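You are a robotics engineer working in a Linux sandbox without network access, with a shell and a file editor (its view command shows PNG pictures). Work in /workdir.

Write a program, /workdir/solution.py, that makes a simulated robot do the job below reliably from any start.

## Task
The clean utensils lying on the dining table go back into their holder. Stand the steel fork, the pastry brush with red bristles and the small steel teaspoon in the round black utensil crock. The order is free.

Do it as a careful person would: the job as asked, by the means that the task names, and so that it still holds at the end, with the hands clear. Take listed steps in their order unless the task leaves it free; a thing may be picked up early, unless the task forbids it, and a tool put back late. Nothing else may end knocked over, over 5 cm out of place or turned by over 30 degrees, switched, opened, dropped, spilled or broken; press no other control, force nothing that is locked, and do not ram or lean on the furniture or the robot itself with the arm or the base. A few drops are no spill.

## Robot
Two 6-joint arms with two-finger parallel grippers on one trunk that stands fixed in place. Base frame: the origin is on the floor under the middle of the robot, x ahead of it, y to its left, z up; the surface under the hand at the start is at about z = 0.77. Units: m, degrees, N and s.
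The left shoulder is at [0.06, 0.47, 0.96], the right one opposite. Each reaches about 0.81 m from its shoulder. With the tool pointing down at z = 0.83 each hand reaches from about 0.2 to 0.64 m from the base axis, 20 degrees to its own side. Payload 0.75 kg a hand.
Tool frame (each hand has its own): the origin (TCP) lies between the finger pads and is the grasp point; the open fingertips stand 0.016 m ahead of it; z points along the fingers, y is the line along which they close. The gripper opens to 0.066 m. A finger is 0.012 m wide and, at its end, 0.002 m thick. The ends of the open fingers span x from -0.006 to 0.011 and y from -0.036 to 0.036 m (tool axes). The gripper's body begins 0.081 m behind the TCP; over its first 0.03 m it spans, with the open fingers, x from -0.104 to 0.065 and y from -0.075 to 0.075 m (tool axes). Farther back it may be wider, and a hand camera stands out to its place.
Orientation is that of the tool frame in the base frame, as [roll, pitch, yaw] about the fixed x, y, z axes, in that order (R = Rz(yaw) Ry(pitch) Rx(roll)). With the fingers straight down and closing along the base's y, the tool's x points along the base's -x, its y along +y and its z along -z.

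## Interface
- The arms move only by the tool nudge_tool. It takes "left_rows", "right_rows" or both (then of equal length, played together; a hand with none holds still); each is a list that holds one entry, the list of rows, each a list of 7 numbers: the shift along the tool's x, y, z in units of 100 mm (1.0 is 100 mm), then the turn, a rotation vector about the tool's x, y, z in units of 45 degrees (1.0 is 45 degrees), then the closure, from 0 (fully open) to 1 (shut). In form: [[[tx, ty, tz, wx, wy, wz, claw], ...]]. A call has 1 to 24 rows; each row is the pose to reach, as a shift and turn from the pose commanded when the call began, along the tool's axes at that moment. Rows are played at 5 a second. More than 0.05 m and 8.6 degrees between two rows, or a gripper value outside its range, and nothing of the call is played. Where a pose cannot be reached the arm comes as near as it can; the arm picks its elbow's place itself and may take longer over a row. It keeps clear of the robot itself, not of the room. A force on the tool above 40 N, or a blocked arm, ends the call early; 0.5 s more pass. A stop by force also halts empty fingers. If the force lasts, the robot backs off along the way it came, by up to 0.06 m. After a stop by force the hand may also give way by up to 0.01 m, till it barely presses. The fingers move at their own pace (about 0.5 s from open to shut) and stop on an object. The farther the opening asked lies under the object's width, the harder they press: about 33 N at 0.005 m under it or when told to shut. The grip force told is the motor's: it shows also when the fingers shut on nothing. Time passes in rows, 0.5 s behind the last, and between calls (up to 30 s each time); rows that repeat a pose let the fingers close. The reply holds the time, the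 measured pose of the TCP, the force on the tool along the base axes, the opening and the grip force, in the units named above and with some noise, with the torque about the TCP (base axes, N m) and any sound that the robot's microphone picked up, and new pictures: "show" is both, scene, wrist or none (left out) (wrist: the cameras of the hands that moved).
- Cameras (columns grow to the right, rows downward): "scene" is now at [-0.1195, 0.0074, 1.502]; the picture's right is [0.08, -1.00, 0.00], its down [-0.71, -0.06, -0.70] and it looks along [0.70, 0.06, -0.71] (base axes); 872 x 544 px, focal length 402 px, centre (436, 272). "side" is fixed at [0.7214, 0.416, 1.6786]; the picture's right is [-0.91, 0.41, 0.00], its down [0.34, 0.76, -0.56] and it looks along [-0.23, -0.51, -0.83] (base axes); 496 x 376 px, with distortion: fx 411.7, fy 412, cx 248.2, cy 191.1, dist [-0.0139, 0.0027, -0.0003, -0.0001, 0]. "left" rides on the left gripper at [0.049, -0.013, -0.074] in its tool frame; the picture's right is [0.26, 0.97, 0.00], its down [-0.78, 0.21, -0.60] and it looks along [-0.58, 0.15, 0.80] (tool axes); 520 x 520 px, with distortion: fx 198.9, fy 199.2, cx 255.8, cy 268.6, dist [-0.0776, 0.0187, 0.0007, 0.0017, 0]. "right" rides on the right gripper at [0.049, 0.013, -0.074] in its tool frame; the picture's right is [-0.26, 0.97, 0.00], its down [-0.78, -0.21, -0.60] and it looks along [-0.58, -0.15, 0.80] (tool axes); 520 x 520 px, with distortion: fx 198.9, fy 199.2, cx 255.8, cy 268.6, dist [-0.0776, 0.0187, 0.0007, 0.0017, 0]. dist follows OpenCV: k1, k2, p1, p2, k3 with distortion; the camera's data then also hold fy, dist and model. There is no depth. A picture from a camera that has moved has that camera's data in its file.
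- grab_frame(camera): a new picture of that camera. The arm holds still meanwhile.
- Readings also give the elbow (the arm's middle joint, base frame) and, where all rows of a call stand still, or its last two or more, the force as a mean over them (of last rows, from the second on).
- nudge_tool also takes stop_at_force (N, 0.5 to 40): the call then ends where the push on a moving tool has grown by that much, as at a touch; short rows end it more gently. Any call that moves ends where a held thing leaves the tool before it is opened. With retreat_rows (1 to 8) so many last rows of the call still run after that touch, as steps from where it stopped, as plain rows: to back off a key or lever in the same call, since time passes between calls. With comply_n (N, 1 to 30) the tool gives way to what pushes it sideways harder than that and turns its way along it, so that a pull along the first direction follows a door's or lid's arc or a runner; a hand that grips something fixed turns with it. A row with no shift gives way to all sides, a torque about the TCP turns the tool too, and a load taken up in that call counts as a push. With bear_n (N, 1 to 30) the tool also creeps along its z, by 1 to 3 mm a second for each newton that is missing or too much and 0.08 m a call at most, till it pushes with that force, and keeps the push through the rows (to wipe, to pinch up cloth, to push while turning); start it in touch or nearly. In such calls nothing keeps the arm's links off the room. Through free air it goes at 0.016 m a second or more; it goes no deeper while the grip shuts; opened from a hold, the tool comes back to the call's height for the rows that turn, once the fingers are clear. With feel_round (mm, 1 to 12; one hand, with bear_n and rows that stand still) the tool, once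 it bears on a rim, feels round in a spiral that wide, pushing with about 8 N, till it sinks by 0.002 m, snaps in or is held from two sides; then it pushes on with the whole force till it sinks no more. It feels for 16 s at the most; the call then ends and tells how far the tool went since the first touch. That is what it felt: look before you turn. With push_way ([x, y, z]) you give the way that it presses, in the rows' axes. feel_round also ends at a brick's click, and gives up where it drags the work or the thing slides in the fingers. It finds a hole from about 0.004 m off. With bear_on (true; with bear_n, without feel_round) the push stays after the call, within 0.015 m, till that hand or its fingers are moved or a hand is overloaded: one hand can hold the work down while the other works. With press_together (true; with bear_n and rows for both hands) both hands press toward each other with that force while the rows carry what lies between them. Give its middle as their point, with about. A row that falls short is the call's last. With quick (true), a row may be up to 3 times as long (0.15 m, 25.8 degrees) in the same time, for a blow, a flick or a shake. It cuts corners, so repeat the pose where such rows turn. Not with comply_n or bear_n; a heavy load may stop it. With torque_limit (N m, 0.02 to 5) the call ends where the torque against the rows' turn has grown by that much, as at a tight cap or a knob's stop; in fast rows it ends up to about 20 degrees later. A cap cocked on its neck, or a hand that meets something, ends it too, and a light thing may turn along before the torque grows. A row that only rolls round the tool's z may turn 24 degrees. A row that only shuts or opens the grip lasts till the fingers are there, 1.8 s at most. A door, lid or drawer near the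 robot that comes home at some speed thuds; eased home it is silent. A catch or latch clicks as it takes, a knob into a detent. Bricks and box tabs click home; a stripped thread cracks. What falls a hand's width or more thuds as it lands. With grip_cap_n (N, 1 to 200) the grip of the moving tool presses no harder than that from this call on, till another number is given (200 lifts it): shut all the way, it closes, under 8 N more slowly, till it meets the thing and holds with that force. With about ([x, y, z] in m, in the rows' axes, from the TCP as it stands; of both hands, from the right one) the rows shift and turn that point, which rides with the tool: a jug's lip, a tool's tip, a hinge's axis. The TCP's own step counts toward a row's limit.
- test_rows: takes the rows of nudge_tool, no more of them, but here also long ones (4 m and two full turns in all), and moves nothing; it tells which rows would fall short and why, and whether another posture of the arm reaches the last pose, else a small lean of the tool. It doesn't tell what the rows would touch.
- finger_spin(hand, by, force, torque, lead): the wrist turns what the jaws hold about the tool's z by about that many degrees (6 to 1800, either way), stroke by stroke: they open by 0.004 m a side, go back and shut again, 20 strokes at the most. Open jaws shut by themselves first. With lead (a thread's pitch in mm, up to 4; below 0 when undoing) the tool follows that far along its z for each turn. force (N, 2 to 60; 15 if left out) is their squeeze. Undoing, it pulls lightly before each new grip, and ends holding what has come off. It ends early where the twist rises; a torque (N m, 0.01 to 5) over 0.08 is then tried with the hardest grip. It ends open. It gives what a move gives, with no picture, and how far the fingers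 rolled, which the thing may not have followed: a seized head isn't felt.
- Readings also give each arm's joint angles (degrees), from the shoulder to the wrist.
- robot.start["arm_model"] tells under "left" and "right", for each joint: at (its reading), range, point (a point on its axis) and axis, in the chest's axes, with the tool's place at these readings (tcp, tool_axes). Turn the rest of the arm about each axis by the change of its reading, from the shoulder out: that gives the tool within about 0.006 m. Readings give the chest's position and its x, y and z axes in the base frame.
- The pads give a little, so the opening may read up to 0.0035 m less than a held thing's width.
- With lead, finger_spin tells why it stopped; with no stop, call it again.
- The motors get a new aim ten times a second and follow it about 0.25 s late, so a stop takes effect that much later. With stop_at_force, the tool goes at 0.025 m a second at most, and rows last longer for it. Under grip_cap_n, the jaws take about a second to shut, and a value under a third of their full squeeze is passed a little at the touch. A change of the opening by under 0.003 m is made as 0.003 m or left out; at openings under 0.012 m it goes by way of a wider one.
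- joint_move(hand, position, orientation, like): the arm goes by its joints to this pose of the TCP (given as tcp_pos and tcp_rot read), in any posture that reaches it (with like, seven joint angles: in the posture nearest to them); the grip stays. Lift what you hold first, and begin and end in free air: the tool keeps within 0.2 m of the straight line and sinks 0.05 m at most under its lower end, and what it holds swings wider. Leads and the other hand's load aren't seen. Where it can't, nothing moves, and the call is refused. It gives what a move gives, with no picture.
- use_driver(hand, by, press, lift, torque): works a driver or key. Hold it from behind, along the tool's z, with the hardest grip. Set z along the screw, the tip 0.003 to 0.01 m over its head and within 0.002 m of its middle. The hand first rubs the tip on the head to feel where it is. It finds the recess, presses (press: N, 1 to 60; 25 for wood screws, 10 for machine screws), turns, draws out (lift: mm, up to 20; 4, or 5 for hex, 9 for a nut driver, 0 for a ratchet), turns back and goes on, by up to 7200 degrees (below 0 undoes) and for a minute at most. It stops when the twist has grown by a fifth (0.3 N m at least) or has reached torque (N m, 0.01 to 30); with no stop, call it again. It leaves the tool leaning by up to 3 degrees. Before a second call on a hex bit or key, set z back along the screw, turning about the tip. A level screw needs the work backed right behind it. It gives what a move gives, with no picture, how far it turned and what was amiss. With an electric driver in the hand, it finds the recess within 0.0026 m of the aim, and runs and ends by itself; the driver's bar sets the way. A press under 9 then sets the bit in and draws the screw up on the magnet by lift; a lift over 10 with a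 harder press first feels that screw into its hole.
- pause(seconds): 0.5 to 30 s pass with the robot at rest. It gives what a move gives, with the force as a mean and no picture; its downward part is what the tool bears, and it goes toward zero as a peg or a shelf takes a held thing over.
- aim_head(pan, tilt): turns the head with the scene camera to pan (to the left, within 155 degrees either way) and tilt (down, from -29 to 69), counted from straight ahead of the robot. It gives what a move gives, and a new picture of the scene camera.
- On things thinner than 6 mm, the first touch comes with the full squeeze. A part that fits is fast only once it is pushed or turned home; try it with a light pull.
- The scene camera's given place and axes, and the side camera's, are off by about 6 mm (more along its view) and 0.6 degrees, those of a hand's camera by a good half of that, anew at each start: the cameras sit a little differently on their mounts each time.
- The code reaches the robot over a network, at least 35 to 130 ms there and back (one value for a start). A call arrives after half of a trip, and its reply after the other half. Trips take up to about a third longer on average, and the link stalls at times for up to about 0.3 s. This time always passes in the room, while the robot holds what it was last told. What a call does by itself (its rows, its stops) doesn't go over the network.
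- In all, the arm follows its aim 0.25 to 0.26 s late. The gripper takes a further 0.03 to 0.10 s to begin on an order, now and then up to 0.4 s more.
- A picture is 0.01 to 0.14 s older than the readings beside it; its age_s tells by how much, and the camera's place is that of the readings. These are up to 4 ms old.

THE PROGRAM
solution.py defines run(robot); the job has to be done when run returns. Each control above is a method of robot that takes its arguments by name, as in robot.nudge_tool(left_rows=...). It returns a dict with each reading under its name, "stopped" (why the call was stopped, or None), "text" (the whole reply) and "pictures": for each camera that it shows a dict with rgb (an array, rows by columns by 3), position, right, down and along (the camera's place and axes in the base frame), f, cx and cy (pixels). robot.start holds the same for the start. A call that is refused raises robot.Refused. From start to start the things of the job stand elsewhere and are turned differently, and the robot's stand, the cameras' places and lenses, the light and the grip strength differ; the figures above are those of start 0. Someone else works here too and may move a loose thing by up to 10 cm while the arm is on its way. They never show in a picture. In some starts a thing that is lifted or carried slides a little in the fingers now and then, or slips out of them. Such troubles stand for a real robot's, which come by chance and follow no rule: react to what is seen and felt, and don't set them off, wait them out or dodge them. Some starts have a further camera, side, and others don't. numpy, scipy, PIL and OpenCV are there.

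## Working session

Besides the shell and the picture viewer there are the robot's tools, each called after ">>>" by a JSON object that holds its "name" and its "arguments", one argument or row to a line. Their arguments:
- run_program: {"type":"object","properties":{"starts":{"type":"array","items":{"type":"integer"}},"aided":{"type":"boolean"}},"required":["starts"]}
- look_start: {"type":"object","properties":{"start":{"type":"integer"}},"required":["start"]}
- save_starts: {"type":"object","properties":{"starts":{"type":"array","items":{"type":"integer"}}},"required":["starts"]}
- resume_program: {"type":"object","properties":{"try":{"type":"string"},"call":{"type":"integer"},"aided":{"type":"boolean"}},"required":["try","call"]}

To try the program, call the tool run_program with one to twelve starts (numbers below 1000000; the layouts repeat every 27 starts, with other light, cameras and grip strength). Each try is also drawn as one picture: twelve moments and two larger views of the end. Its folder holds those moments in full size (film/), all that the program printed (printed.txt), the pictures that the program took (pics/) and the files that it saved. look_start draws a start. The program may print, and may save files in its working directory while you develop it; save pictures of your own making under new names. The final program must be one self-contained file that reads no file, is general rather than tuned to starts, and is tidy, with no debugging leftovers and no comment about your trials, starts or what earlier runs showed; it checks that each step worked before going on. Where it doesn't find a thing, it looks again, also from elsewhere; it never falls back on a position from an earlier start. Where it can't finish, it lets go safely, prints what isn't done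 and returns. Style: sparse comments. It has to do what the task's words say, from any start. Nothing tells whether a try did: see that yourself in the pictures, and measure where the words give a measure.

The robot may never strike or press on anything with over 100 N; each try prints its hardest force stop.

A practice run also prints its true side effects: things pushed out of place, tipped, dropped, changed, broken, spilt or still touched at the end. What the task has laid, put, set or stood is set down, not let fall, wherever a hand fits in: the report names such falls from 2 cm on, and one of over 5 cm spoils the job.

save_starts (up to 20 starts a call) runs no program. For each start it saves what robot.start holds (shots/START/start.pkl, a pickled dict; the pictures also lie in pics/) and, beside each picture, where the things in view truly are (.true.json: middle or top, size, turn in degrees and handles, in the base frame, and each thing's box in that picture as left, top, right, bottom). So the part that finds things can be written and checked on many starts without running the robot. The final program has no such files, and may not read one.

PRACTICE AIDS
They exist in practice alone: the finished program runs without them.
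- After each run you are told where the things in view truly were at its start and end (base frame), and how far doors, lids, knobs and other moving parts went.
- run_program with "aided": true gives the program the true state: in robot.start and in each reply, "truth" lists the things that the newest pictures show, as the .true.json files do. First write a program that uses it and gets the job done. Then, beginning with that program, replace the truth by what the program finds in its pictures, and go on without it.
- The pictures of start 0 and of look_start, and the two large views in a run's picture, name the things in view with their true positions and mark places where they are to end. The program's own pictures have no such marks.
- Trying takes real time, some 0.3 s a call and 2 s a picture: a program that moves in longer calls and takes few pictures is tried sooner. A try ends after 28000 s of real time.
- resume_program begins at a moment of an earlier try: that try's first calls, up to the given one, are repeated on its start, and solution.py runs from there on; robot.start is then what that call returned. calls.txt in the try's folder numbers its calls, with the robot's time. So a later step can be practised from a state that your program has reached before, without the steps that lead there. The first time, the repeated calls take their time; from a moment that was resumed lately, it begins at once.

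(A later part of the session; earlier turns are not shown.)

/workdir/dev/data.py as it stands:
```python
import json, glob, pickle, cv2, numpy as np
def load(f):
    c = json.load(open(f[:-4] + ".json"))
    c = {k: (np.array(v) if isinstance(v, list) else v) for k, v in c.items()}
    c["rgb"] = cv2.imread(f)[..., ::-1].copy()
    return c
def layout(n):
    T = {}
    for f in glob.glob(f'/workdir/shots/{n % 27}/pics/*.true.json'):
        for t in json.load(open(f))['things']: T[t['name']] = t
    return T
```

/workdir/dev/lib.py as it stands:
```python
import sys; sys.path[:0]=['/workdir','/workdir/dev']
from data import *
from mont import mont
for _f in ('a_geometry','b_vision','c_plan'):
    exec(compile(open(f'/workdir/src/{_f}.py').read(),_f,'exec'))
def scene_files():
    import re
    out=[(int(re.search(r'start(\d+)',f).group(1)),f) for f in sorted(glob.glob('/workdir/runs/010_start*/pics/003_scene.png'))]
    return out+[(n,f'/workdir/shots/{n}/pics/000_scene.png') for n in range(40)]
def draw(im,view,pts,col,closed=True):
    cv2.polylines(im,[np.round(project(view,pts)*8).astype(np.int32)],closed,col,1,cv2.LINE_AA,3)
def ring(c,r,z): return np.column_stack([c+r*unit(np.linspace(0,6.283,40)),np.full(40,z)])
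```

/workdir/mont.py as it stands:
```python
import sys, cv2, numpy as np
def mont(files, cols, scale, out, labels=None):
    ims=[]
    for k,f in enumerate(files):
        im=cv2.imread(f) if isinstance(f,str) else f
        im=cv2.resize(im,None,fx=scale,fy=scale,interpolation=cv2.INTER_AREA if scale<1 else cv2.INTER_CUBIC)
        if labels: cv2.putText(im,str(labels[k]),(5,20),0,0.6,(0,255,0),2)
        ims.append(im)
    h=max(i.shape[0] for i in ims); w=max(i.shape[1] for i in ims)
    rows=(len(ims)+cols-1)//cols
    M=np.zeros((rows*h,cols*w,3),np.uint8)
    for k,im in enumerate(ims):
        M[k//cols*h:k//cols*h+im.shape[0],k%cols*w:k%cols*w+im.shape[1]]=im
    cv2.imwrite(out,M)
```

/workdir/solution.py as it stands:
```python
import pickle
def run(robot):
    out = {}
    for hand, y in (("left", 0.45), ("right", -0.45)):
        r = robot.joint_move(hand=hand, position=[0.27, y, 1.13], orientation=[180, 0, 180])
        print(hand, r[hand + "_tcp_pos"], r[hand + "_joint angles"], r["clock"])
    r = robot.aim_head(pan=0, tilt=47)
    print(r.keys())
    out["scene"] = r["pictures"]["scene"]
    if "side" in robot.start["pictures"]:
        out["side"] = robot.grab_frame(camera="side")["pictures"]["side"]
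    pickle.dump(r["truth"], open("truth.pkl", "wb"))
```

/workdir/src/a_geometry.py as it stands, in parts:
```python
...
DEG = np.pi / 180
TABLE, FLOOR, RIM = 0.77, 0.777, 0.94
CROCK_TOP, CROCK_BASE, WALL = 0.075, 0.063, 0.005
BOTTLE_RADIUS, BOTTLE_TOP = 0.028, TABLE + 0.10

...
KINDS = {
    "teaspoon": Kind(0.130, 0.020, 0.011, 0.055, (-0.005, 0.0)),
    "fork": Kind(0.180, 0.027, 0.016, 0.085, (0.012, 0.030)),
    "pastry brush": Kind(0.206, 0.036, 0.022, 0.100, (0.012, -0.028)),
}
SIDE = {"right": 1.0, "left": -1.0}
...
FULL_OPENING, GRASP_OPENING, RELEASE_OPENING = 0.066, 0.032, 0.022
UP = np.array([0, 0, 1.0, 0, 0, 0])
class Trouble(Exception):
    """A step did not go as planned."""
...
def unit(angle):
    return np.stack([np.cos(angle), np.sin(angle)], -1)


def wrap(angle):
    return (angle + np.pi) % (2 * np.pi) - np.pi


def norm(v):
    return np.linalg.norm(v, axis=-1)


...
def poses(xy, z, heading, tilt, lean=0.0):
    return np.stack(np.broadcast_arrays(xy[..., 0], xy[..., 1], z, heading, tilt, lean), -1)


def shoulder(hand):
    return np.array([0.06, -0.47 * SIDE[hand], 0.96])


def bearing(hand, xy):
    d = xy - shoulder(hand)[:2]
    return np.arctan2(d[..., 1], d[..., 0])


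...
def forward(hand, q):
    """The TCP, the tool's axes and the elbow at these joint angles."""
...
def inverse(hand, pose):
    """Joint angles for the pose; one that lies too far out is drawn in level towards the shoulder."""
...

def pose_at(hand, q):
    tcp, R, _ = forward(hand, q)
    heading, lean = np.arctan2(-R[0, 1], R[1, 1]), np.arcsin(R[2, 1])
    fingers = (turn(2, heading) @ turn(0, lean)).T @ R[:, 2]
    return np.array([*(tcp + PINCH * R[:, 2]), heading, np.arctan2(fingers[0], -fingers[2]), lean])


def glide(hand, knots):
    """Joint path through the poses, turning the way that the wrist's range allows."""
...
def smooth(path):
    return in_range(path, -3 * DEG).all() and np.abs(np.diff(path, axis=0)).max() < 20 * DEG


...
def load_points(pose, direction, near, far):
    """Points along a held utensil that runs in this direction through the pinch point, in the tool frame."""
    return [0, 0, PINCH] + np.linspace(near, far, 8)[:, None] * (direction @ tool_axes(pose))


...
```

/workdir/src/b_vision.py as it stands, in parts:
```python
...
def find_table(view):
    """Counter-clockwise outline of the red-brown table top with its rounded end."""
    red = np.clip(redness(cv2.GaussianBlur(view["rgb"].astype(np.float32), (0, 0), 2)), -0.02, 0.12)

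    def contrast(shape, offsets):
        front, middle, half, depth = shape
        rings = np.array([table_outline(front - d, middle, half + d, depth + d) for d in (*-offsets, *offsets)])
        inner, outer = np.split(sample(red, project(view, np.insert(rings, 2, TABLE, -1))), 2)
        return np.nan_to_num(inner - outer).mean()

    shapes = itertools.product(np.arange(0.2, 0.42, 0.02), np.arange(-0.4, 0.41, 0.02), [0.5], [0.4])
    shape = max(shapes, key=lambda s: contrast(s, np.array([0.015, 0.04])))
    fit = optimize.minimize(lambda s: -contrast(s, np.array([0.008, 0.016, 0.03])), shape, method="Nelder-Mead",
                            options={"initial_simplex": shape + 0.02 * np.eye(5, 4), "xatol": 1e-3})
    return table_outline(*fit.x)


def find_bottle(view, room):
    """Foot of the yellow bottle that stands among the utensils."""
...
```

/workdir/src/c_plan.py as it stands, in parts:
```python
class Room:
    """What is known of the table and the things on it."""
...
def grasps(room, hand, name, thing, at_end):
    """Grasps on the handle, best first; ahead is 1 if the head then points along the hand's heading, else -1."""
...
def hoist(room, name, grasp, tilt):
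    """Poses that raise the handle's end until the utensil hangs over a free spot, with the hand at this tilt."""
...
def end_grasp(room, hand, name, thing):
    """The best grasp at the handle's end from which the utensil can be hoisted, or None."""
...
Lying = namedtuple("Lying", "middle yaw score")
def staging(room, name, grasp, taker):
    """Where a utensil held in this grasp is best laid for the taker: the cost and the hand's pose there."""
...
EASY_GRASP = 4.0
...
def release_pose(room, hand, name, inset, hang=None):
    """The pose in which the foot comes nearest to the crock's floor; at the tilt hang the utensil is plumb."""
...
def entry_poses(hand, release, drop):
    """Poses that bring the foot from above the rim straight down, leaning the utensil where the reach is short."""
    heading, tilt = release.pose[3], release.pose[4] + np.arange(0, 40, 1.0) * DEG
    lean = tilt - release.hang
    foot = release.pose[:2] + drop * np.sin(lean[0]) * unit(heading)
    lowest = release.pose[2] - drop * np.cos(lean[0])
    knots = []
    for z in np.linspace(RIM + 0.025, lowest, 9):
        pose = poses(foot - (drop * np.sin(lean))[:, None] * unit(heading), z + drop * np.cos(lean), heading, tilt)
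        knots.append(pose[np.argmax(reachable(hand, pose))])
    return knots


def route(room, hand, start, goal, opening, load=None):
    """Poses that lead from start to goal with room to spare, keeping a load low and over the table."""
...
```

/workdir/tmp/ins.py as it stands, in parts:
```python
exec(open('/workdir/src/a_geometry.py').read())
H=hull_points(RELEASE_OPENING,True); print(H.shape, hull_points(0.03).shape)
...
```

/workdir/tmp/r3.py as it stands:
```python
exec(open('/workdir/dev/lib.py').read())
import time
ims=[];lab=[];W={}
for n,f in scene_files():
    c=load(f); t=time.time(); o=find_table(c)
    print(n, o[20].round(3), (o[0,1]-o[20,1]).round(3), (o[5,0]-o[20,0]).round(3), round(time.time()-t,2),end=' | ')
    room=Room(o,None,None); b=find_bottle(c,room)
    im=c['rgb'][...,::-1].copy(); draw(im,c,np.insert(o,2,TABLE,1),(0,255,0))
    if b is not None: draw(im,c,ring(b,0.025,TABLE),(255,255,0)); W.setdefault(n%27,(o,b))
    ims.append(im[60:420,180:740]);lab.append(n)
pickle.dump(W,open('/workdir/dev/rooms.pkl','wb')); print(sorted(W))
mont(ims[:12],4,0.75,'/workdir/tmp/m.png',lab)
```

View /workdir/tmp/m.png

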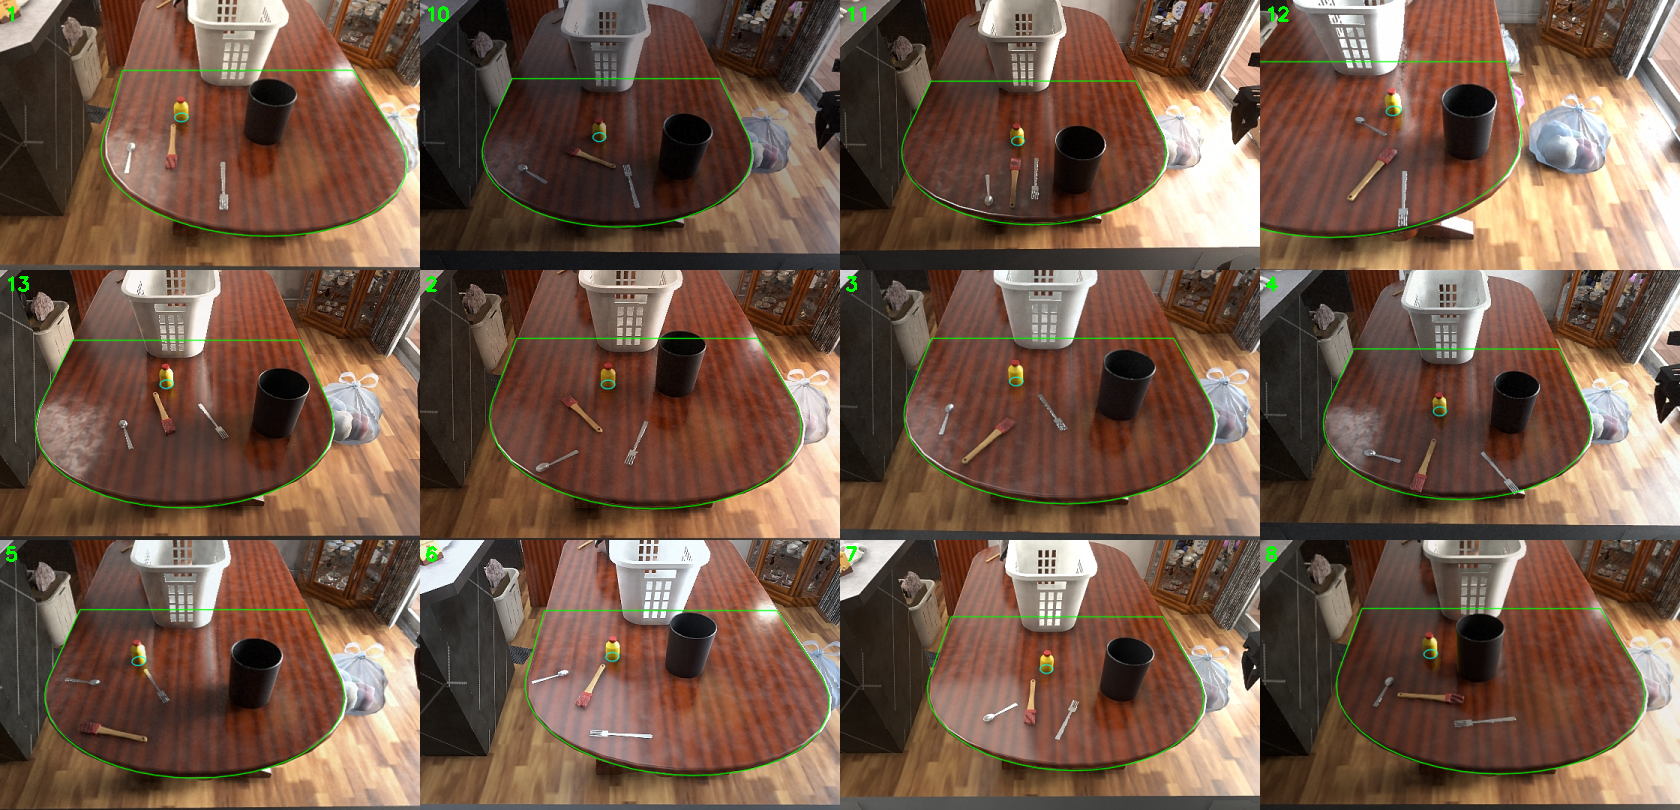

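```bash
cd /workdir; sed -i 's/    return table_outline(\*fit.x)/    return table_outline(*fit.x + [EDGE_FACE, 0, -0.005, -EDGE_FACE])/' src/b_vision.py; sed -i 's/^BOTTLE_RADIUS, BOTTLE_TOP = 0.028, TABLE + 0.10/BOTTLE_RADIUS, BOTTLE_TOP = 0.028, TABLE + 0.10\nEDGE_FACE = 0.015/' src/a_geometry.py; python3 tmp/r3.py >/dev/null
cat > tmp/p1.py <<'EOF'
exec(open('/workdir/dev/lib.py').read())
import time
W=pickle.load(open('/workdir/dev/rooms.pkl','rb'))
def fmt(g): return 'none' if g is None else f"{g.hand[0]} c{g.cost:.1f} t{g.pose[4]/DEG:.0f} a{g.ahead:+.0f} i{g.inset:.3f}"
for n in range(27):
    T=layout(n); o,b=W[n]
    room=Room(o,np.array(T['utensil crock']['centre'][:2]),b)
    room.lying={k:Lying(np.array(T[k]['centre'][:2]),T[k]['yaw']*DEG,1) for k in KINDS}
    print('layout',n,'r %.2f'%norm(room.crock-shoulder('right')[:2]),[ (h[0],None if r is None else (round(r.fall,3),round(r.pose[4]/DEG))) for h in SIDE for r in [release_pose(room,h,'teaspoon',0.011)]])
    for name in KINDS:
        t=time.time(); th=room.lying[name]
        g=end_grasp(room,'right',name,th); s=f'   {name[:5]} direct {fmt(g)}'
        if g is None or g.cost>EASY_GRASP:
            gs=sorted([x for h in SIDE for x in grasps(room,h,name,th,False)],key=lambda x:x.cost)
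            if gs:
                m=gs[0]; c,p=staging(room,name,m,'right')
                s+=f' | relay {fmt(m)} skew {wrap(2*(m.pose[3]-th.yaw))/2/DEG:.0f} -> c{c:.1f} {None if p is None else (p[:2].round(2),round(p[3]/DEG))}'
            else: s+=' NO GRASP'
        print(s,'%.1fs'%(time.time()-t))
        del room.lying[name]; room.filled=name!='teaspoon'
EOF
python3 tmp/p1.py
```

```text
layout 0 r 0.75 [('r', (np.float64(0.034), 48)), ('l', None)]
   teasp direct none | relay l c0.1 t5 a-1 i0.055 skew 0 -> c1.2 (array([0.44, 0.12]), 240) 0.2s
   fork direct r c1.9 t-35 a+1 i0.016 0.0s
   pastr direct r c0.4 t-20 a-1 i0.022 0.0s
layout 1 r 0.67 [('r', (np.float64(0.004), 25)), ('l', None)]
   teasp direct none | relay l c0.1 t5 a+1 i0.055 skew 0 -> c0.9 (array([0.44, 0.06]), 60) 0.2s
   fork direct r c0.3 t15 a-1 i0.016 0.0s
   pastr direct none | relay l c1.5 t35 a-1 i0.120 skew -10 -> c1.4 (array([ 0.48, -0.  ]), 270) 0.1s
layout 2 r 0.75 [('r', (np.float64(0.034), 48)), ('l', None)]
   teasp direct none | relay l c0.0 t-5 a-1 i0.055 skew 0 -> c0.4 (array([0.42, 0.08]), 240) 0.2s
   fork direct r c0.7 t-30 a+1 i0.016 0.0s
   pastr direct r c2.8 t40 a+1 i0.022 0.0s
layout 3 r 0.62 [('r', (np.float64(0.0), 12)), ('l', None)]
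   teasp direct none | relay l c0.0 t-5 a+1 i0.055 skew 0 -> c1.1 (array([0.4 , 0.02]), 75) 0.2s
   fork direct none | relay r c1.3 t30 a-1 i0.102 skew 0 -> c1.3 (array([ 0.46, -0.1 ]), 315) 0.1s
   pastr direct none | relay l c0.0 t-5 a+1 i0.100 skew 0 -> c0.5 (array([0.46, 0.08]), 45) 0.2s
layout 4 r 0.61 [('r', (np.float64(0.0), 7)), ('l', None)]
   teasp direct none | relay l c0.1 t-5 a-1 i0.055 skew 0 -> c1.3 (array([0.4, 0. ]), 180) 0.2s
   fork direct r c0.1 t0 a-1 i0.016 0.0s
   pastr direct none | relay l c0.0 t-5 a-1 i0.100 skew 0 -> c0.1 (array([0.4 , 0.06]), 255) 0.2s
layout 5 r 0.60 [('r', (np.float64(0.0), 5)), ('l', None)]
   teasp direct none | relay l c1.3 t-25 a+1 i0.055 skew -20 -> c1.4 (array([0.4 , 0.02]), 45) 0.2s
   fork direct none | relay l c2.3 t35 a-1 i0.102 skew -20 -> c1.6 (array([0.46, 0.02]), 255) 0.1s
   pastr direct r c3.4 t40 a+1 i0.022 0.0s
layout 6 r 0.70 [('r', (np.float64(0.014), 32)), ('l', None)]
   teasp direct none | relay l c0.7 t-30 a-1 i0.055 skew 0 -> c2.1 (array([ 0.48, -0.02]), 450) 0.1s
   fork direct r c0.1 t-5 a+1 i0.016 0.0s
   pastr direct none | relay l c1.0 t30 a-1 i0.120 skew 0 -> c1.1 (array([ 0.48, -0.  ]), 270) 0.1s
layout 7 r 0.58 [('r', (np.float64(0.0), 5)), ('l', None)]
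   teasp direct none | relay l c0.1 t5 a-1 i0.055 skew 0 -> c0.7 (array([0.38, 0.04]), 255) 0.2s
   fork direct r c0.1 t-5 a+1 i0.016 0.0s
   pastr direct none | relay l c1.1 t-30 a+1 i0.120 skew -10 -> c0.7 (array([0.46, 0.02]), 75) 0.2s
layout 8 r 0.74 [('r', (np.float64(0.03), 48)), ('l', None)]
   teasp direct none | relay l c0.1 t5 a+1 i0.055 skew 0 -> c1.0 (array([0.42, 0.08]), 60) 0.2s
   fork direct r c0.1 t-5 a+1 i0.016 0.0s
   pastr direct none | relay l c0.7 t-30 a-1 i0.100 skew 10 -> c0.9 (array([0.48, 0.06]), 210) 0.1s
layout 9 r 0.69 [('r', (np.float64(0.014), 32)), ('l', None)]
   teasp direct none | relay l c0.1 t5 a+1 i0.055 skew 0 -> c1.6 (array([0.42, 0.02]), 15) 0.2s
   fork direct r c0.0 t-5 a+1 i0.016 0.0s
   pastr direct r c2.0 t-30 a-1 i0.022 0.0s
layout 10 r 0.53 [('r', (np.float64(0.0), 5)), ('l', None)]
   teasp direct none | relay l c0.1 t-10 a+1 i0.055 skew 0 -> c0.8 (array([0.42, 0.08]), 45) 0.2s
   fork direct r c0.1 t-5 a+1 i0.016 0.0s
   pastr direct r c2.1 t30 a+1 i0.022 0.0s
layout 11 r 0.51 [('r', (np.float64(0.0), 5)), ('l', (np.float64(0.026), 42))]
   teasp direct none | relay l c0.0 t-5 a-1 i0.055 skew 0 -> c1.2 (array([0.4 , 0.16]), 240) 0.2s
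   fork direct none | relay r c2.7 t-35 a+1 i0.102 skew -20 -> c2.1 (array([ 0.52, -0.36]), 315) 0.2s
   pastr direct r c1.1 t-25 a-1 i0.022 0.0s
layout 12 r 0.69 [('r', (np.float64(0.008), 32)), ('l', (np.float64(0.038), 50))]
   teasp direct none | relay l c2.7 t-30 a-1 i0.055 skew -30 -> c1.9 (array([0.48, 0.06]), 195) 0.1s
   fork direct none | relay l c0.0 t-5 a-1 i0.085 skew 0 -> c0.8 (array([0.42, 0.1 ]), 285) 0.2s
   pastr direct none | relay l c0.0 t-5 a+1 i0.100 skew 0 -> c1.0 (array([0.5 , 0.12]), 60) 0.2s
layout 13 r 0.57 [('r', (np.float64(0.0), 5)), ('l', None)]
   teasp direct none | relay l c0.0 t-5 a+1 i0.055 skew 0 -> c0.8 (array([0.42, 0.06]), 30) 0.2s
   fork direct none | relay r c1.1 t30 a-1 i0.102 skew -10 -> c1.3 (array([ 0.4, -0.1]), 465) 0.1s
   pastr direct none | relay l c2.8 t35 a-1 i0.120 skew -20 -> c1.5 (array([0.48, 0.02]), 255) 0.1s
layout 14 r 0.55 [('r', (np.float64(0.0), 5)), ('l', None)]
   teasp direct none | relay l c0.1 t5 a-1 i0.055 skew 0 -> c0.9 (array([0.46, 0.08]), 255) 0.2s
   fork direct r c2.1 t-30 a-1 i0.016 0.0s
   pastr direct r c0.4 t-5 a-1 i0.022 0.0s
layout 15 r 0.47 [('r', (np.float64(0.0), 5)), ('l', None)]
   teasp direct r c3.5 t40 a+1 i0.011 0.0s
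   fork direct r c0.1 t-5 a-1 i0.016 0.0s
   pastr direct none | relay r c1.8 t35 a-1 i0.120 skew 10 -> c1.6 (array([ 0.46, -0.1 ]), 315) 0.1s
layout 16 r 0.73 [('r', (np.float64(0.024), 40)), ('l', None)]
   teasp direct none | relay l c0.0 t-5 a+1 i0.055 skew 0 -> c0.9 (array([0.38, 0.1 ]), 75) 0.2s
   fork direct r c0.2 t10 a+1 i0.016 0.0s
   pastr direct none | relay l c1.2 t30 a-1 i0.120 skew 0 -> c1.3 (array([0.46, 0.04]), 255) 0.1s
layout 17 r 0.68 [('r', (np.float64(0.008), 28)), ('l', None)]
   teasp direct none | relay l c4.3 t35 a+1 i0.055 skew -40 -> c2.5 (array([ 0.38, -0.06]), 270) 0.1s
   fork direct r c0.1 t5 a+1 i0.016 0.0s
   pastr direct none | relay l c0.0 t-5 a-1 i0.100 skew 0 -> c0.4 (array([0.4 , 0.06]), 255) 0.2s
layout 18 r 0.66 [('r', (np.float64(0.0), 20)), ('l', (np.float64(0.03), 45))]
   teasp direct none | relay l c0.5 t-25 a-1 i0.055 skew 0 -> c1.4 (array([ 0.38, -0.06]), 450) 0.2s
   fork direct none | relay l c1.1 t-30 a+1 i0.102 skew -10 -> c1.0 (array([ 0.4, -0. ]), 75) 0.2s
   pastr direct r c2.3 t35 a+1 i0.022 0.0s
layout 19 r 0.54 [('r', (np.float64(0.0), 5)), ('l', None)]
   teasp direct none | relay l c0.3 t15 a+1 i0.055 skew 0 -> c1.5 (array([ 0.38, -0.04]), 285) 0.2s
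   fork direct r c0.6 t5 a+1 i0.016 0.0s
   pastr direct none | relay l c0.3 t15 a-1 i0.100 skew 0 -> c0.7 (array([0.44, 0.02]), 270) 0.2s
layout 20 r 0.61 [('r', (np.float64(0.0), 7)), ('l', None)]
   teasp direct none | relay l c0.0 t-5 a-1 i0.055 skew 0 -> c1.2 (array([0.42, 0.06]), 255) 0.2s
   fork direct none | relay l c2.2 t35 a-1 i0.102 skew -20 -> c1.5 (array([ 0.44, -0.04]), 270) 0.1s
   pastr direct none | relay l c0.7 t-30 a+1 i0.120 skew 0 -> c0.9 (array([0.46, 0.04]), 75) 0.1s
layout 21 r 0.70 [('r', (np.float64(0.014), 32)), ('l', None)]
   teasp direct none | relay l c0.3 t-20 a-1 i0.055 skew 0 -> c1.3 (array([0.42, 0.12]), 240) 0.2s
   fork direct r c1.7 t35 a-1 i0.016 0.0s
   pastr direct r c0.2 t10 a+1 i0.022 0.0s
layout 22 r 0.52 [('r', (np.float64(0.0), 5)), ('l', (np.float64(0.046), 52))]
   teasp direct none | relay l c0.0 t-5 a+1 i0.055 skew 0 -> c0.9 (array([0.42, 0.08]), 45) 0.2s
   fork direct r c0.1 t5 a+1 i0.016 0.0s
   pastr direct none | relay l c1.3 t-30 a+1 i0.120 skew -10 -> c0.9 (array([0.46, 0.06]), 60) 0.1s
layout 23 r 0.71 [('r', (np.float64(0.018), 35)), ('l', None)]
   teasp direct none | relay l c0.3 t20 a-1 i0.055 skew 0 -> c1.1 (array([0.42, 0.08]), 240) 0.2s
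   fork direct r c0.2 t-15 a+1 i0.016 0.0s
   pastr direct r c1.5 t-30 a+1 i0.022 0.0s
layout 24 r 0.72 [('r', (np.float64(0.022), 38)), ('l', None)]
   teasp direct none | relay l c0.0 t-5 a-1 i0.055 skew 0 -> c1.0 (array([0.4 , 0.02]), 225) 0.2s
   fork direct none | relay l c5.3 t40 a-1 i0.102 skew 40 -> c2.4 (array([ 0.48, -0.02]), 270) 0.1s
   pastr direct none | relay l c0.0 t0 a+1 i0.100 skew 0 -> c0.5 (array([0.44, 0.1 ]), 45) 0.1s
layout 25 r 0.51 [('r', (np.float64(0.0), 5)), ('l', None)]
   teasp direct none | relay l c0.4 t-20 a+1 i0.055 skew 0 -> c0.8 (array([0.4 , 0.02]), 60) 0.2s
   fork direct r c0.1 t-5 a+1 i0.016 0.0s
   pastr direct r c1.1 t-25 a-1 i0.022 0.0s
layout 26 r 0.55 [('r', (np.float64(0.0), 5)), ('l', None)]
   teasp direct none | relay l c0.0 t-5 a+1 i0.055 skew 0 -> c2.7 (array([0.44, 0.02]), 75) 0.2s
   fork direct r c0.2 t-5 a+1 i0.016 0.0s
   pastr direct none | relay l c0.0 t-5 a-1 i0.100 skew 0 -> c0.3 (array([0.4 , 0.06]), 255) 0.2s
```

```bash
cd /workdir; cat > src/d_arm.py <<'EOF'


class Arm:
    """One soft-jointed arm; its aim is led ahead of the wanted path by the joints' sag and friction."""

    def __init__(self, robot, hand):
        self.robot, self.hand = robot, hand
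        self.opening, self.way, self.bias = FULL_OPENING, np.zeros(6), np.zeros((3, 6))
        self.read(robot.start)
        self.aim = self.q

    def read(self, reply):
        self.q = np.delete(reply[self.hand + "_joint angles"], 2) * DEG
        R = Rotation.from_euler("xyz", reply[self.hand + "_tcp_rot"], degrees=True).as_matrix()
        self.pose = pose_of(np.array(reply[self.hand + "_tcp_pos"]), R)
        self.width = reply[self.hand + "_width"]

    def lag(self, q):
        reach = 0.3 * (np.sin(q[1] + 0.2) + np.sin(q[1] + q[2]))
        sag = np.array([0, 2.4 * reach, -0.2, 0, 0.3, 0])
        friction = np.array([0.3, 0.5 + 1.8 * reach, 0.75, 0.8, 0.55, 0.6])
        return (sag - self.way * friction) * DEG + self.bias[self.way.astype(int), np.arange(6)]

    def play(self, aims, **options):
        (tcp0, R0, _), (tcp, R, _) = forward(self.hand, self.aim), forward(self.hand, np.array(aims))
        closure = np.full(len(aims), 1 - self.opening / FULL_OPENING)
        rows = np.column_stack([(tcp - tcp0) @ R0 / 0.1, Rotation.from_matrix(R0.T @ R).as_rotvec() / (45 * DEG), closure])
        reply = self.robot.nudge_tool(**{self.hand + "_rows": [rows.tolist()]}, **options)
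        self.read(reply)
        self.aim = aims[-1]
        if reply["stopped"]:
            self.aim, self.way = self.q, np.zeros(6)
            raise Trouble(reply["stopped"])

    def sweep(self, aims, pace):
        """Play joint aims as rows that start and end gently."""
        aims = np.array([self.aim, *aims])
        tcp, R, _ = forward(self.hand, aims)
        turned = Rotation.from_matrix(np.swapaxes(R[:-1], 1, 2) @ R[1:]).magnitude()
        marks = np.append(0, np.cumsum(np.maximum(norm(np.diff(tcp, axis=0)) / 0.045, turned / (8 * DEG)))) / pace
        bounds = np.linspace(0, marks[-1], int(marks[-1] / 14) + 2)
        for a, b in zip(bounds, bounds[1:]):
            ease = (1 - np.cos(np.linspace(0, np.pi, int(1.6 * (b - a)) + 3)[1:])) / 2
            self.play(np.column_stack([np.interp(a + (b - a) * ease, marks, joint) for joint in aims.T]))

    def move(self, knots, pace=1.0, learn=True):
        path = glide(self.hand, [self.pose, *knots])
        if not smooth(path):
            raise Trouble("the wrist cannot follow that way")
        path += np.linspace(1, 0, len(path))[:, None] * (self.q - path[0])
        aims, mark, travel = [], self.q, np.zeros(6)
        for q in path[1:]:
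            moved = np.abs(q - mark) > 0.12 * DEG
            way = np.where(moved, np.sign(q - mark), self.way)
            travel = travel * (way == self.way) + moved * np.abs(q - mark)
            self.way, mark = way, np.where(moved, q, mark)
            aims.append(q - self.lag(q))
        self.sweep(aims, pace)
        if learn:
            miss = np.clip(self.q - path[-1], -DEG, DEG) * (travel > 0.2 * DEG)
            self.bias[self.way.astype(int), np.arange(6)] += 0.6 * miss

    def settle(self, goal, tolerance=0.0025):
        goal = pose_of(*forward(self.hand, inverse(self.hand, goal))[:2])
        for _ in range(3):
            if norm(self.pose[:3] - goal[:3]) > tolerance:
                self.move([goal], 0.3)

    def grip(self, opening, force=200):
        self.opening = opening
        self.play([self.aim] * 3, grip_cap_n=force)

    def touch_down(self, goal):
        """Sink until the table stops the fingertips, then take the push off."""
        self.move([goal + 0.004 * UP], 0.2, False)
        for depth in np.arange(0.0, 0.0241, 0.004):
            height = self.pose[2]
            aim = inverse(self.hand, goal - depth * UP)
            self.sweep([aim - self.lag(aim)], 0.1)
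            if height - self.pose[2] < 0.0012 and self.pose[2] > goal[2] - depth + 0.001:
                break
        else:
            raise Trouble("no table under the fingertips")
        self.sweep([inverse(self.hand, self.pose + 0.002 * UP)], 0.3)

    def rest_at(self, pose):
        """A joint move, which also fixes the pose that the robot counts its rows from."""
        q = inverse(self.hand, pose)
        tcp, R, _ = forward(self.hand, q)
        angles = Rotation.from_matrix(R).as_euler("xyz", degrees=True)
        self.read(self.robot.joint_move(hand=self.hand, position=tcp.tolist(), orientation=angles.tolist(),
                                        like=np.insert(q / DEG, 2, 0).tolist()))
        self.aim, self.way = q, np.zeros(6)
EOF
python3 - <<'EOF'
s=open('/workdir/src/a_geometry.py').read()
s=s.replace('''def pose_at(hand, q):
    tcp, R, _ = forward(hand, q)
''','''def pose_of(tcp, R):
''')
open('/workdir/src/a_geometry.py','w').write(s)
s=open('/workdir/src/c_plan.py').read()
s=s.replace("np.linspace(RIM + 0.025, lowest, 9)","np.linspace(RIM + 0.035, lowest, 9)")
open('/workdir/src/c_plan.py','w').write(s)
EOF
cat > src/e_job.py <<'EOF'


class Job:
    def __init__(self, robot):
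        self.robot = robot
        self.arms = {hand: Arm(robot, hand) for hand in SIDE}
        self.todo = list(KINDS)
        self.room = None

    def picture(self, camera):
        return self.robot.grab_frame(camera=camera)["pictures"][camera]

    def travel(self, arm, goal, load=None, pace=1.0):
        arm.move(route(self.room, arm.hand, arm.pose, goal, max(arm.opening, arm.width), load), pace)

    def park(self, arm):
        pose = np.array([0.27, -0.45 * SIDE[arm.hand], 1.12, 0, 0, 0])
        if norm(arm.pose[:3] - pose[:3]) > 0.02:
            if self.room:
                self.travel(arm, pose)
            arm.rest_at(pose)

    def survey(self):
        for arm in self.arms.values():
            self.park(arm)
        view = self.robot.aim_head(pan=0, tilt=47)["pictures"]["scene"]
        self.room = room = self.room or Room(find_table(view), None, None)
        room.crock, room.bottle = find_crock(view), find_bottle(view, room)
        room.lying = {name: find_utensil(view, name) for name in self.todo}

    def regrasp(self, name, grasp, at_end):
        """Look at the utensil with the hand's camera and fit the grasp to what is seen."""
        seen = find_utensil(self.picture(grasp.hand), name)
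        if seen is None:
            raise Trouble(f"the {name} is not where it was")
        self.room.lying[name] = seen
        options = grasps(self.room, grasp.hand, name, seen, at_end)
        if not options:
            raise Trouble(f"the {name} is out of reach")
        return min(options, key=lambda g: g.cost + np.abs(wrap(g.pose[3:] - grasp.pose[3:])).sum() / (8 * DEG))

    def pick(self, name, grasp, at_end):
        arm = self.arms[grasp.hand]
        arm.opening = FULL_OPENING
        self.travel(arm, grasp.pose + 0.09 * UP)
        grasp = self.regrasp(name, grasp, at_end)
        arm.opening = GRASP_OPENING
        arm.move([grasp.pose + 0.05 * UP, grasp.pose + 0.025 * UP], 0.4)
        grasp = self.regrasp(name, grasp, at_end)
        arm.settle(grasp.pose + 0.02 * UP)
        arm.touch_down(grasp.pose)
        self.picture(grasp.hand)
        arm.grip(0)
        self.check_held(arm, name)
        return grasp

    def check_held(self, arm, name):
        if arm.width < 0.004:
            raise Trouble(f"the {name} is not in the fingers")

    def relay(self, name, grasp, taker):
        arm = self.arms[grasp.hand]
        grasp = self.pick(name, grasp, False)
        goal = staging(self.room, name, grasp, taker)[1]
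        load = load_points(arm.pose, grasp.ahead * np.append(unit(arm.pose[3]), 0), -grasp.inset, KINDS[name].length - grasp.inset)
        arm.move([arm.pose + 0.035 * UP], 0.4)
        self.picture(grasp.hand)
        self.travel(arm, goal + 0.035 * UP, load, 0.6)
        self.check_held(arm, name)
        self.picture(grasp.hand)
        arm.touch_down(goal)
        arm.grip(GRASP_OPENING)
        arm.move([arm.pose + 0.06 * UP], 0.5)

    def stand(self, name, grasp):
        arm, room = self.arms[grasp.hand], self.room
        grasp = self.pick(name, grasp, True)
        drop = KINDS[name].length - grasp.inset
        knots = hoist(room, name, grasp, release_pose(room, arm.hand, name, grasp.inset).hang)[1]
        arm.grip(0, 2)
        arm.move(knots, 0.5)
        self.picture(arm.hand)
        arm.grip(0)
        self.check_held(arm, name)
        self.picture(arm.hand)
        hang, load = arm.pose[4], load_points(arm.pose, -UP[:3], 0, drop)
        heading = bearing(arm.hand, room.crock)
        self.travel(arm, poses(room.crock - 0.16 * unit(heading), RIM + 0.035 + drop, heading, hang), load, 0.8)
        room.crock = find_crock(self.picture(arm.hand))
        release = release_pose(room, arm.hand, name, grasp.inset, hang)
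        entry = entry_poses(arm.hand, release, drop)
        arm.move([entry[0]], 0.6)
        arm.move(entry[1:6], 0.5)
        room.crock = find_crock(self.picture(arm.hand))
        arm.move(entry[6:], 0.25, False)
        self.check_held(arm, name)
        self.picture(arm.hand)
        arm.grip(RELEASE_OPENING)
        self.todo.remove(name)
        room.filled |= name != "teaspoon"
        arm.move(entry[-2:2:-1], 0.5)
        self.picture(arm.hand)

    def step(self):
        room, name = self.room, self.todo[0]
        taker = min(SIDE, key=lambda hand: norm(room.crock - shoulder(hand)[:2]))
        grasp = end_grasp(room, taker, name, room.lying[name])
        if grasp and grasp.cost < EASY_GRASP:
            return self.stand(name, grasp)
        options = [g for hand in SIDE for g in grasps(room, hand, name, room.lying[name], False)]
        self.relay(name, min(options, key=lambda g: g.cost), taker)


def run(robot):
    job = Job(robot)
    for _ in range(7):
        job.survey()
        if not job.todo:
            break
        job.step()
EOF
cat > dev/harness.py <<'EOF'


import pickle, time, traceback
_TRACE = open("trace.txt", "w")
_LOG = []


def trace(*a):
    print(*a, file=_TRACE, flush=True)


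class _Proxy:
    Refused = None

    def __init__(self, robot):
        self._r, self.start, self.Refused, self.n = robot, robot.start, robot.Refused, 0
        self.job = None

    def __getattr__(self, name):
        def call(**kw):
            t = time.time()
            r = getattr(self._r, name)(**kw)
            self.n += 1
            stack = [f.name for f in traceback.extract_stack()[:-1]]
            where = ">".join(stack[stack.index("run") + 1:]) if "run" in stack else ""
            where = where.replace("run>", "").replace(">sweep>play", "").replace("step>", "")
            arms = {h: dict(aim=a.aim, way=a.way.copy(), bias=a.bias.copy(), opening=a.opening) for h, a in _JOB[0].arms.items()}
            for v in r.get("pictures", {}).values():
                v["truth"] = r.get("truth")
            _LOG.append(dict(n=self.n, name=name, where=where, kw=kw, arms=arms, todo=list(_JOB[0].todo), reply={k: v for k, v in r.items() if k != "pictures"}))
            hand = "left" if "left_rows" in kw else "right" if "right_rows" in kw else kw.get("hand")
            if hand:
                R = Rotation.from_euler("xyz", r[hand + "_tcp_rot"], degrees=True).as_matrix()
                p = pose_of(np.array(r[hand + "_tcp_pos"]), R)
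                trace(self.n, where, hand[0], "t%.0f" % r["clock"], "rows", len(kw.get(hand + "_rows", [[]])[0]), "[%.4f %.4f %.4f] h%.0f t%.1f l%.1f" % (*p[:3], *p[3:] / DEG),
                      "F%.0f" % norm(np.array(r[hand + "_wrist_force"])), "w%.4f g%.0f" % (r[hand + "_width"], r[hand + "_grip_force"]),
                      r["stopped"] or "", r.get("sound", ""), "%.1fs" % (time.time() - t))
            else:
                T = r.get("truth") or []
                T = T["things"] if isinstance(T, dict) else T
                trace(self.n, where, name, kw, "; ".join("%s %s y%.0f z%s" % (x["name"][:5], x["centre"], x["yaw"], x["foot_top_z"]) for x in T if x["name"] in _JOB[0].todo[:1] or not _JOB[0].todo), "%.1fs" % (time.time() - t))
            return r
        return call


_JOB, _run, _init, _move = [], run, Job.__init__, Arm.move


def _job_init(self, robot):
    _init(self, robot)
    _JOB.append(self)


def _logged_move(self, knots, *a, **k):
    _move(self, knots, *a, **k)
    q = inverse(self.hand, np.array(knots[-1]))
    e = (self.pose - pose_of(*forward(self.hand, q)[:2]))
    _LOG[-1].update(goal=q, end_aim=self.aim, hand=self.hand)
    trace("      miss mm", np.round(e[:3] * 1000, 1), "deg", np.round(wrap(e[3:]) / DEG, 1))


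Job.__init__, Arm.move = _job_init, _logged_move


def run(robot):
    try:
        _run(_Proxy(robot))
    finally:
        pickle.dump(_LOG, open("log.pkl", "wb"))
EOF
cat > dev/aided.py <<'EOF'


def _things(view):
    t = view["truth"]
    return {x["name"]: x for x in (t["things"] if isinstance(t, dict) else t)}


def find_crock(view):
    return np.array(_things(view)["utensil crock"]["centre"][:2])


def find_utensil(view, name):
    t = _things(view).get(name)
    return t and Lying(np.array(t["centre"][:2]), t["yaw"] * DEG, 1.0)
EOF
cat > build.sh <<'EOF'
#!/bin/sh
cd /workdir
cat src/a_geometry.py src/b_vision.py src/c_plan.py src/d_arm.py src/e_job.py > solution.py
for f in "$@"; do cat dev/$f.py >> solution.py; done
python3 -m py_compile solution.py && wc -l solution.py
EOF
chmod +x build.sh; ./build.sh aided harness
```

```text
759 solution.py
```

>>> {"name": "run_program", "arguments": {
  "starts": [1],
  "aided": true
}}

```text
start 1: the program crashed; ended at 28 s after 18 calls; force stops 0; side effects: none; picture: runs/011_start1/film.png
truly, at the start (base frame, m): teaspoon middle [0.563, 0.194, 0.772], turned 0.0 degrees; utensil crock middle [0.695, -0.258, 0.855], turned 123.0 degrees; pastry brush middle [0.618, 0.058, 0.776], turned -180.0 degrees; fork middle [0.458, -0.103, 0.772], turned 177.0 degrees
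truly, at the end (base frame, m): teaspoon middle [0.558, 0.189, 0.772], turned 0.0 degrees; utensil crock middle [0.695, -0.258, 0.855], turned 123.0 degrees; pastry brush middle [0.618, 0.058, 0.776], turned -180.0 degrees; fork middle [0.458, -0.103, 0.772], turned 177.0 degrees; mustard bottle middle [0.77, 0.032, 0.812], turned 180.0 degrees
Traceback (most recent call last):
  File "solution.py", line 757, in run
    _run(_Proxy(robot))
    ~~~~^^^^^^^^^^^^^^^
  File "solution.py", line 676, in run
    job.step()
    ~~~~~~~~^^
  File "solution.py", line 667, in step
    self.relay(name, min(options, key=lambda g: g.cost), taker)
    ~~~~~~~~~~^^^^^^^^^^^^^^^^^^^^^^^^^^^^^^^^^^^^^^^^^^^^^^^^^
  File "solution.py", line 622, in relay
    arm.move([arm.pose + 0.035 * UP], 0.4)
    ~~~~~~~~^^^^^^^^^^^^^^^^^^^^^^^^^^^^^^
  File "solution.py", line 745, in _logged_move
    _move(self, knots, *a, **k)
    ~~~~~^^^^^^^^^^^^^^^^^^^^^^
  File "solution.py", line 521, in move
    self.sweep(aims, pace)
    ~~~~~~~~~~^^^^^^^^^^^^
  File "solution.py", line 507, in sweep
    self.play(np.column_stack([np.interp(a + (b - a) * ease, marks, joint) for joint in aims.T]))
    ~~~~~~~~~^^^^^^^^^^^^^^^^^^^^^^^^^^^^^^^^^^^^^^^^^^^^^^^^^^^^^^^^^^^^^^^^^^^^^^^^^^^^^^^^^^^^
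  File "solution.py", line 496, in play
    raise Trouble(reply["stopped"])
<run_path>.Trouble: stopped in row 7 (left hand): the held thing left the tool; the commanded pose is now the measured one
```

```bash
cd /workdir; d=$(ls -d runs/* | tail -1); cut -c1-170 $d/trace.txt | head -120
```

```text
1 survey>park>rest_at r t2 rows 0 [0.2727 -0.4487 1.1168] h0 t-1.1 l-0.0 F15 w0.0660 g0   4.0s
2 survey>park>rest_at l t4 rows 0 [0.2727 0.4487 1.1171] h-0 t-1.1 l0.2 F13 w0.0660 g0   3.7s
3 survey aim_head {'pan': 0, 'tilt': 47} teasp [0.563, 0.194, 0.772] y0 z[0.77, 0.775] 3.4s
4 relay>pick>travel>_logged_move>move l t10 rows 18 [0.5533 0.1989 0.8554] h-1 t4.7 l1.0 F24 w0.0660 g0   7.6s
      miss mm [-0.4  4.9 -7.1] deg [-0.6 -0.3  1. ]
5 relay>pick>regrasp>picture grab_frame {'camera': 'left'} teasp [0.563, 0.194, 0.772] y0 z[0.77, 0.775] 1.5s
6 relay>pick>_logged_move>move l t12 rows 8 [0.5483 0.1916 0.7896] h1 t4.2 l-0.4 F7 w0.0320 g0   3.4s
      miss mm [-5.4 -2.4 -7.9] deg [ 0.6 -0.8 -0.4]
7 relay>pick>regrasp>picture grab_frame {'camera': 'left'} teasp [0.563, 0.194, 0.772] y0 z[0.77, 0.775] 2.0s
8 relay>pick>settle>_logged_move>move l t14 rows 4 [0.5576 0.1945 0.7928] h-0 t5.5 l-0.1 F23 w0.0320 g0   2.6s
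      miss mm [3.9 0.5 0.2] deg [-0.1  0.5 -0.1]
9 relay>pick>settle>_logged_move>move l t15 rows 5 [0.5485 0.1939 0.7896] h0 t4.3 l0.1 F10 w0.0320 g0   2.8s
      miss mm [-5.2 -0.1 -2.9] deg [ 0.2 -0.7  0.1]
10 relay>pick>settle>_logged_move>move l t16 rows 3 [0.5514 0.1975 0.7920] h0 t4.5 l0.3 F7 w0.0320 g0   2.0s
      miss mm [-2.4  3.5 -0.5] deg [ 0.2 -0.5  0.3]
11 relay>pick>touch_down>_logged_move>move l t19 rows 9 [0.5567 0.1919 0.7789] h-0 t5.8 l-0.3 F5 w0.0320 g0   4.1s
      miss mm [ 3.  -2.1  2.4] deg [-0.2  0.8 -0.3]
12 relay>pick>touch_down l t20 rows 3 [0.5566 0.1912 0.7754] h-0 t5.8 l-0.3 F5 w0.0320 g0   2.8s
13 relay>pick>touch_down l t21 rows 3 [0.5569 0.1910 0.7737] h-0 t5.9 l-0.3 F9 w0.0318 g0   1.9s
14 relay>pick>touch_down l t22 rows 3 [0.5572 0.1907 0.7735] h-0 t6.0 l-0.3 F13 w0.0314 g0   2.0s
15 relay>pick>touch_down l t23 rows 2 [0.5570 0.1909 0.7736] h-0 t5.9 l-0.3 F8 w0.0318 g0   1.8s
16 relay>pick>picture grab_frame {'camera': 'left'} teasp [0.563, 0.194, 0.772] y0 z[0.77, 0.775] 1.3s
17 relay>pick>grip>play l t25 rows 3 [0.5564 0.1904 0.7731] h-0 t5.8 l-0.3 F7 w0.0108 g30   2.8s
18 relay>_logged_move>move l t28 rows 7 [0.5551 0.1899 0.8058] h-1 t5.5 l0.1 F16 w0.0000 g24 stopped in row 7 (left hand): the held thing left the tool; the commanded pos
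```

```bash
cd /workdir; d=runs/011_start1; ls $d/film $d/pics | head -40; python3 -c "
from mont import *
d='$d/pics/'
import glob
f=sorted(glob.glob(d+'0*_left.png'))[1:]
mont(f,3,1.0,'tmp/m.png',[x[-12:] for x in f])"; python3 -c "
import pickle
L=pickle.load(open('$d/log.pkl','rb'))
print(L[-1]['reply']['text'])"
```

```text
runs/011_start1/film:
00_0s.png
01_0s.png
02_5s.png
03_5s.png
04_12s.png
05_12s.png
06_19s.png
07_19s.png
08_25s.png
09_25s.png
10_28s.png
11_28s.png

runs/011_start1/pics:
000_left.json
000_left.png
000_right.json
000_right.png
000_scene.json
000_scene.png
000_side.json
000_side.png
003_scene.json
003_scene.png
005_left.json
005_left.png
008_left.json
008_left.png
018_left.json
018_left.png
clock: 27.7
left_tcp_pos: [0.5538, 0.1899, 0.8197]
left_tcp_rot: [179.9, 5.5, 179.4]
left_wrist_force: [13.1, -8.3, 0.7]
left_torque: [0.24, 0.27, 0.0]
left_width: 0.0
left_grip_force: 23.7
left_joint angles: [30.6, 49.2, 0.0, 58.7, -3.0, 67.4, 30.9]
left_elbow: [0.289, 0.3349, 1.111]
right_tcp_pos: [0.2713, -0.4499, 1.1301]
right_tcp_rot: [-179.9, -1.0, 180.0]
right_wrist_force: [-1.7, -0.5, -2.1]
right_torque: [0.05, -0.23, 0.02]
right_width: 0.066
right_grip_force: 0.1
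right_joint angles: [5.4, -25.4, 0.0, 101.3, 0.0, 105.2, 5.4]
right_elbow: [-0.0148, -0.477, 1.2571]
left joints allow a turn about the tool's z of: [200.0, -140.0]
chest position: [0.0, -0.0001, 0.9601]
chest axes: [[1.0, 0.0, 0.0], [0.0, 1.0, 0.0], [0.0, 0.0, 1.0]]
head pan, tilt: [0.0, 47.0]
stopped in row 7 (left hand): the held thing left the tool; the commanded pose is now the measured one
```

View /workdir/tmp/m.png

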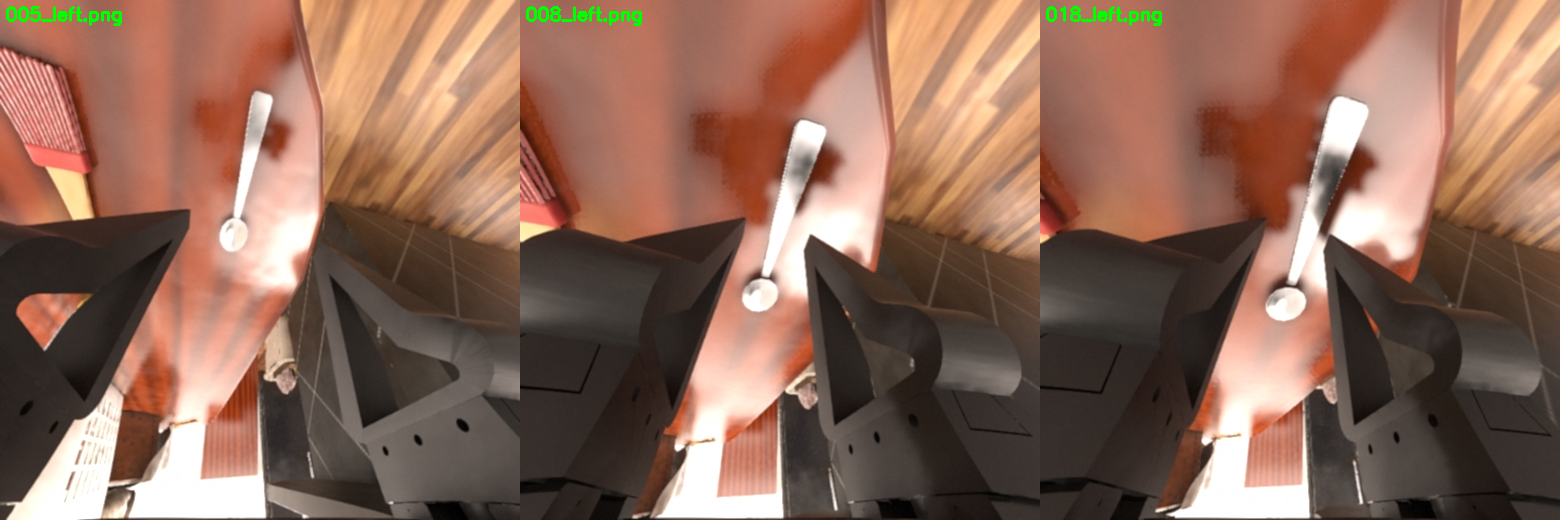

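```bash
cd /workdir; tail -8 runs/011_start1/calls.txt | cut -c1-150; cat > dev/x1.py <<'EOF'


def run(robot):
    job = Job(robot)
    arm = job.arms["left"]
    arm.opening = 0
    try:
        for k in range(7):
            arm.move([arm.pose + 0.008 * UP], 0.3)
            job.picture("left")
    except Trouble:
        job.picture("left")
EOF
./build.sh aided x1 harness
```

```text
11 18.8 s nudge_tool
12 20.0 s nudge_tool
13 21.2 s nudge_tool
14 22.4 s nudge_tool
15 23.4 s nudge_tool
16 23.5 s grab_frame
17 25.0 s nudge_tool
18 27.7 s nudge_tool
771 solution.py
```

>>> {"name": "resume_program", "arguments": {
  "try": "runs/011_start1",
  "call": 17,
  "aided": true
}}

```text
start 1: the program ran to its end; ended at 29 s after 6 calls; force stops 0; side effects: none; picture: runs/012_start1/film.png
truly, at the start (base frame, m): teaspoon middle [0.563, 0.194, 0.772], turned 0.0 degrees; utensil crock middle [0.695, -0.258, 0.855], turned 123.0 degrees; pastry brush middle [0.618, 0.058, 0.776], turned -180.0 degrees; fork middle [0.458, -0.103, 0.772], turned 177.0 degrees
truly, at the end (base frame, m): teaspoon middle [0.561, 0.19, 0.772], turned 0.0 degrees; utensil crock middle [0.695, -0.258, 0.855], turned 123.0 degrees; pastry brush middle [0.618, 0.058, 0.776], turned -180.0 degrees; fork middle [0.458, -0.103, 0.772], turned 177.0 degrees; mustard bottle middle [0.77, 0.032, 0.812], turned 180.0 degrees
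```

```bash
cd /workdir; d=$(ls -d runs/* | tail -1); cut -c1-190 $d/trace.txt | head -120
```

```text
1 _logged_move>move l t27 rows 6 [0.5558 0.1912 0.7827] h-0 t5.7 l-0.1 F10 w0.0108 g30   5.7s
      miss mm [-0.6  0.8  1.6] deg [ 0.  -0.1  0.2]
2 picture grab_frame {'camera': 'left'} teasp [0.563, 0.189, 0.782] y-1 z[0.779, 0.785] 1.6s
3 _logged_move>move l t28 rows 3 [0.5566 0.1909 0.7926] h-0 t6.1 l-0.3 F12 w0.0120 g0   3.2s
      miss mm [ 0.8 -0.2  1.9] deg [-0.   0.4 -0.2]
4 picture grab_frame {'camera': 'left'} teasp [0.561, 0.19, 0.774] y0 z[0.77, 0.778] 1.6s
5 _logged_move>move l t29 rows 3 [0.5561 0.1910 0.7928] h-0 t5.9 l-0.3 F6 w0.0000 g24 stopped in row 1 (left hand): the held thing left the tool; the commanded pose is now the measured one  
6 picture grab_frame {'camera': 'left'} teasp [0.561, 0.19, 0.772] y0 z[0.77, 0.775] 1.4s
```

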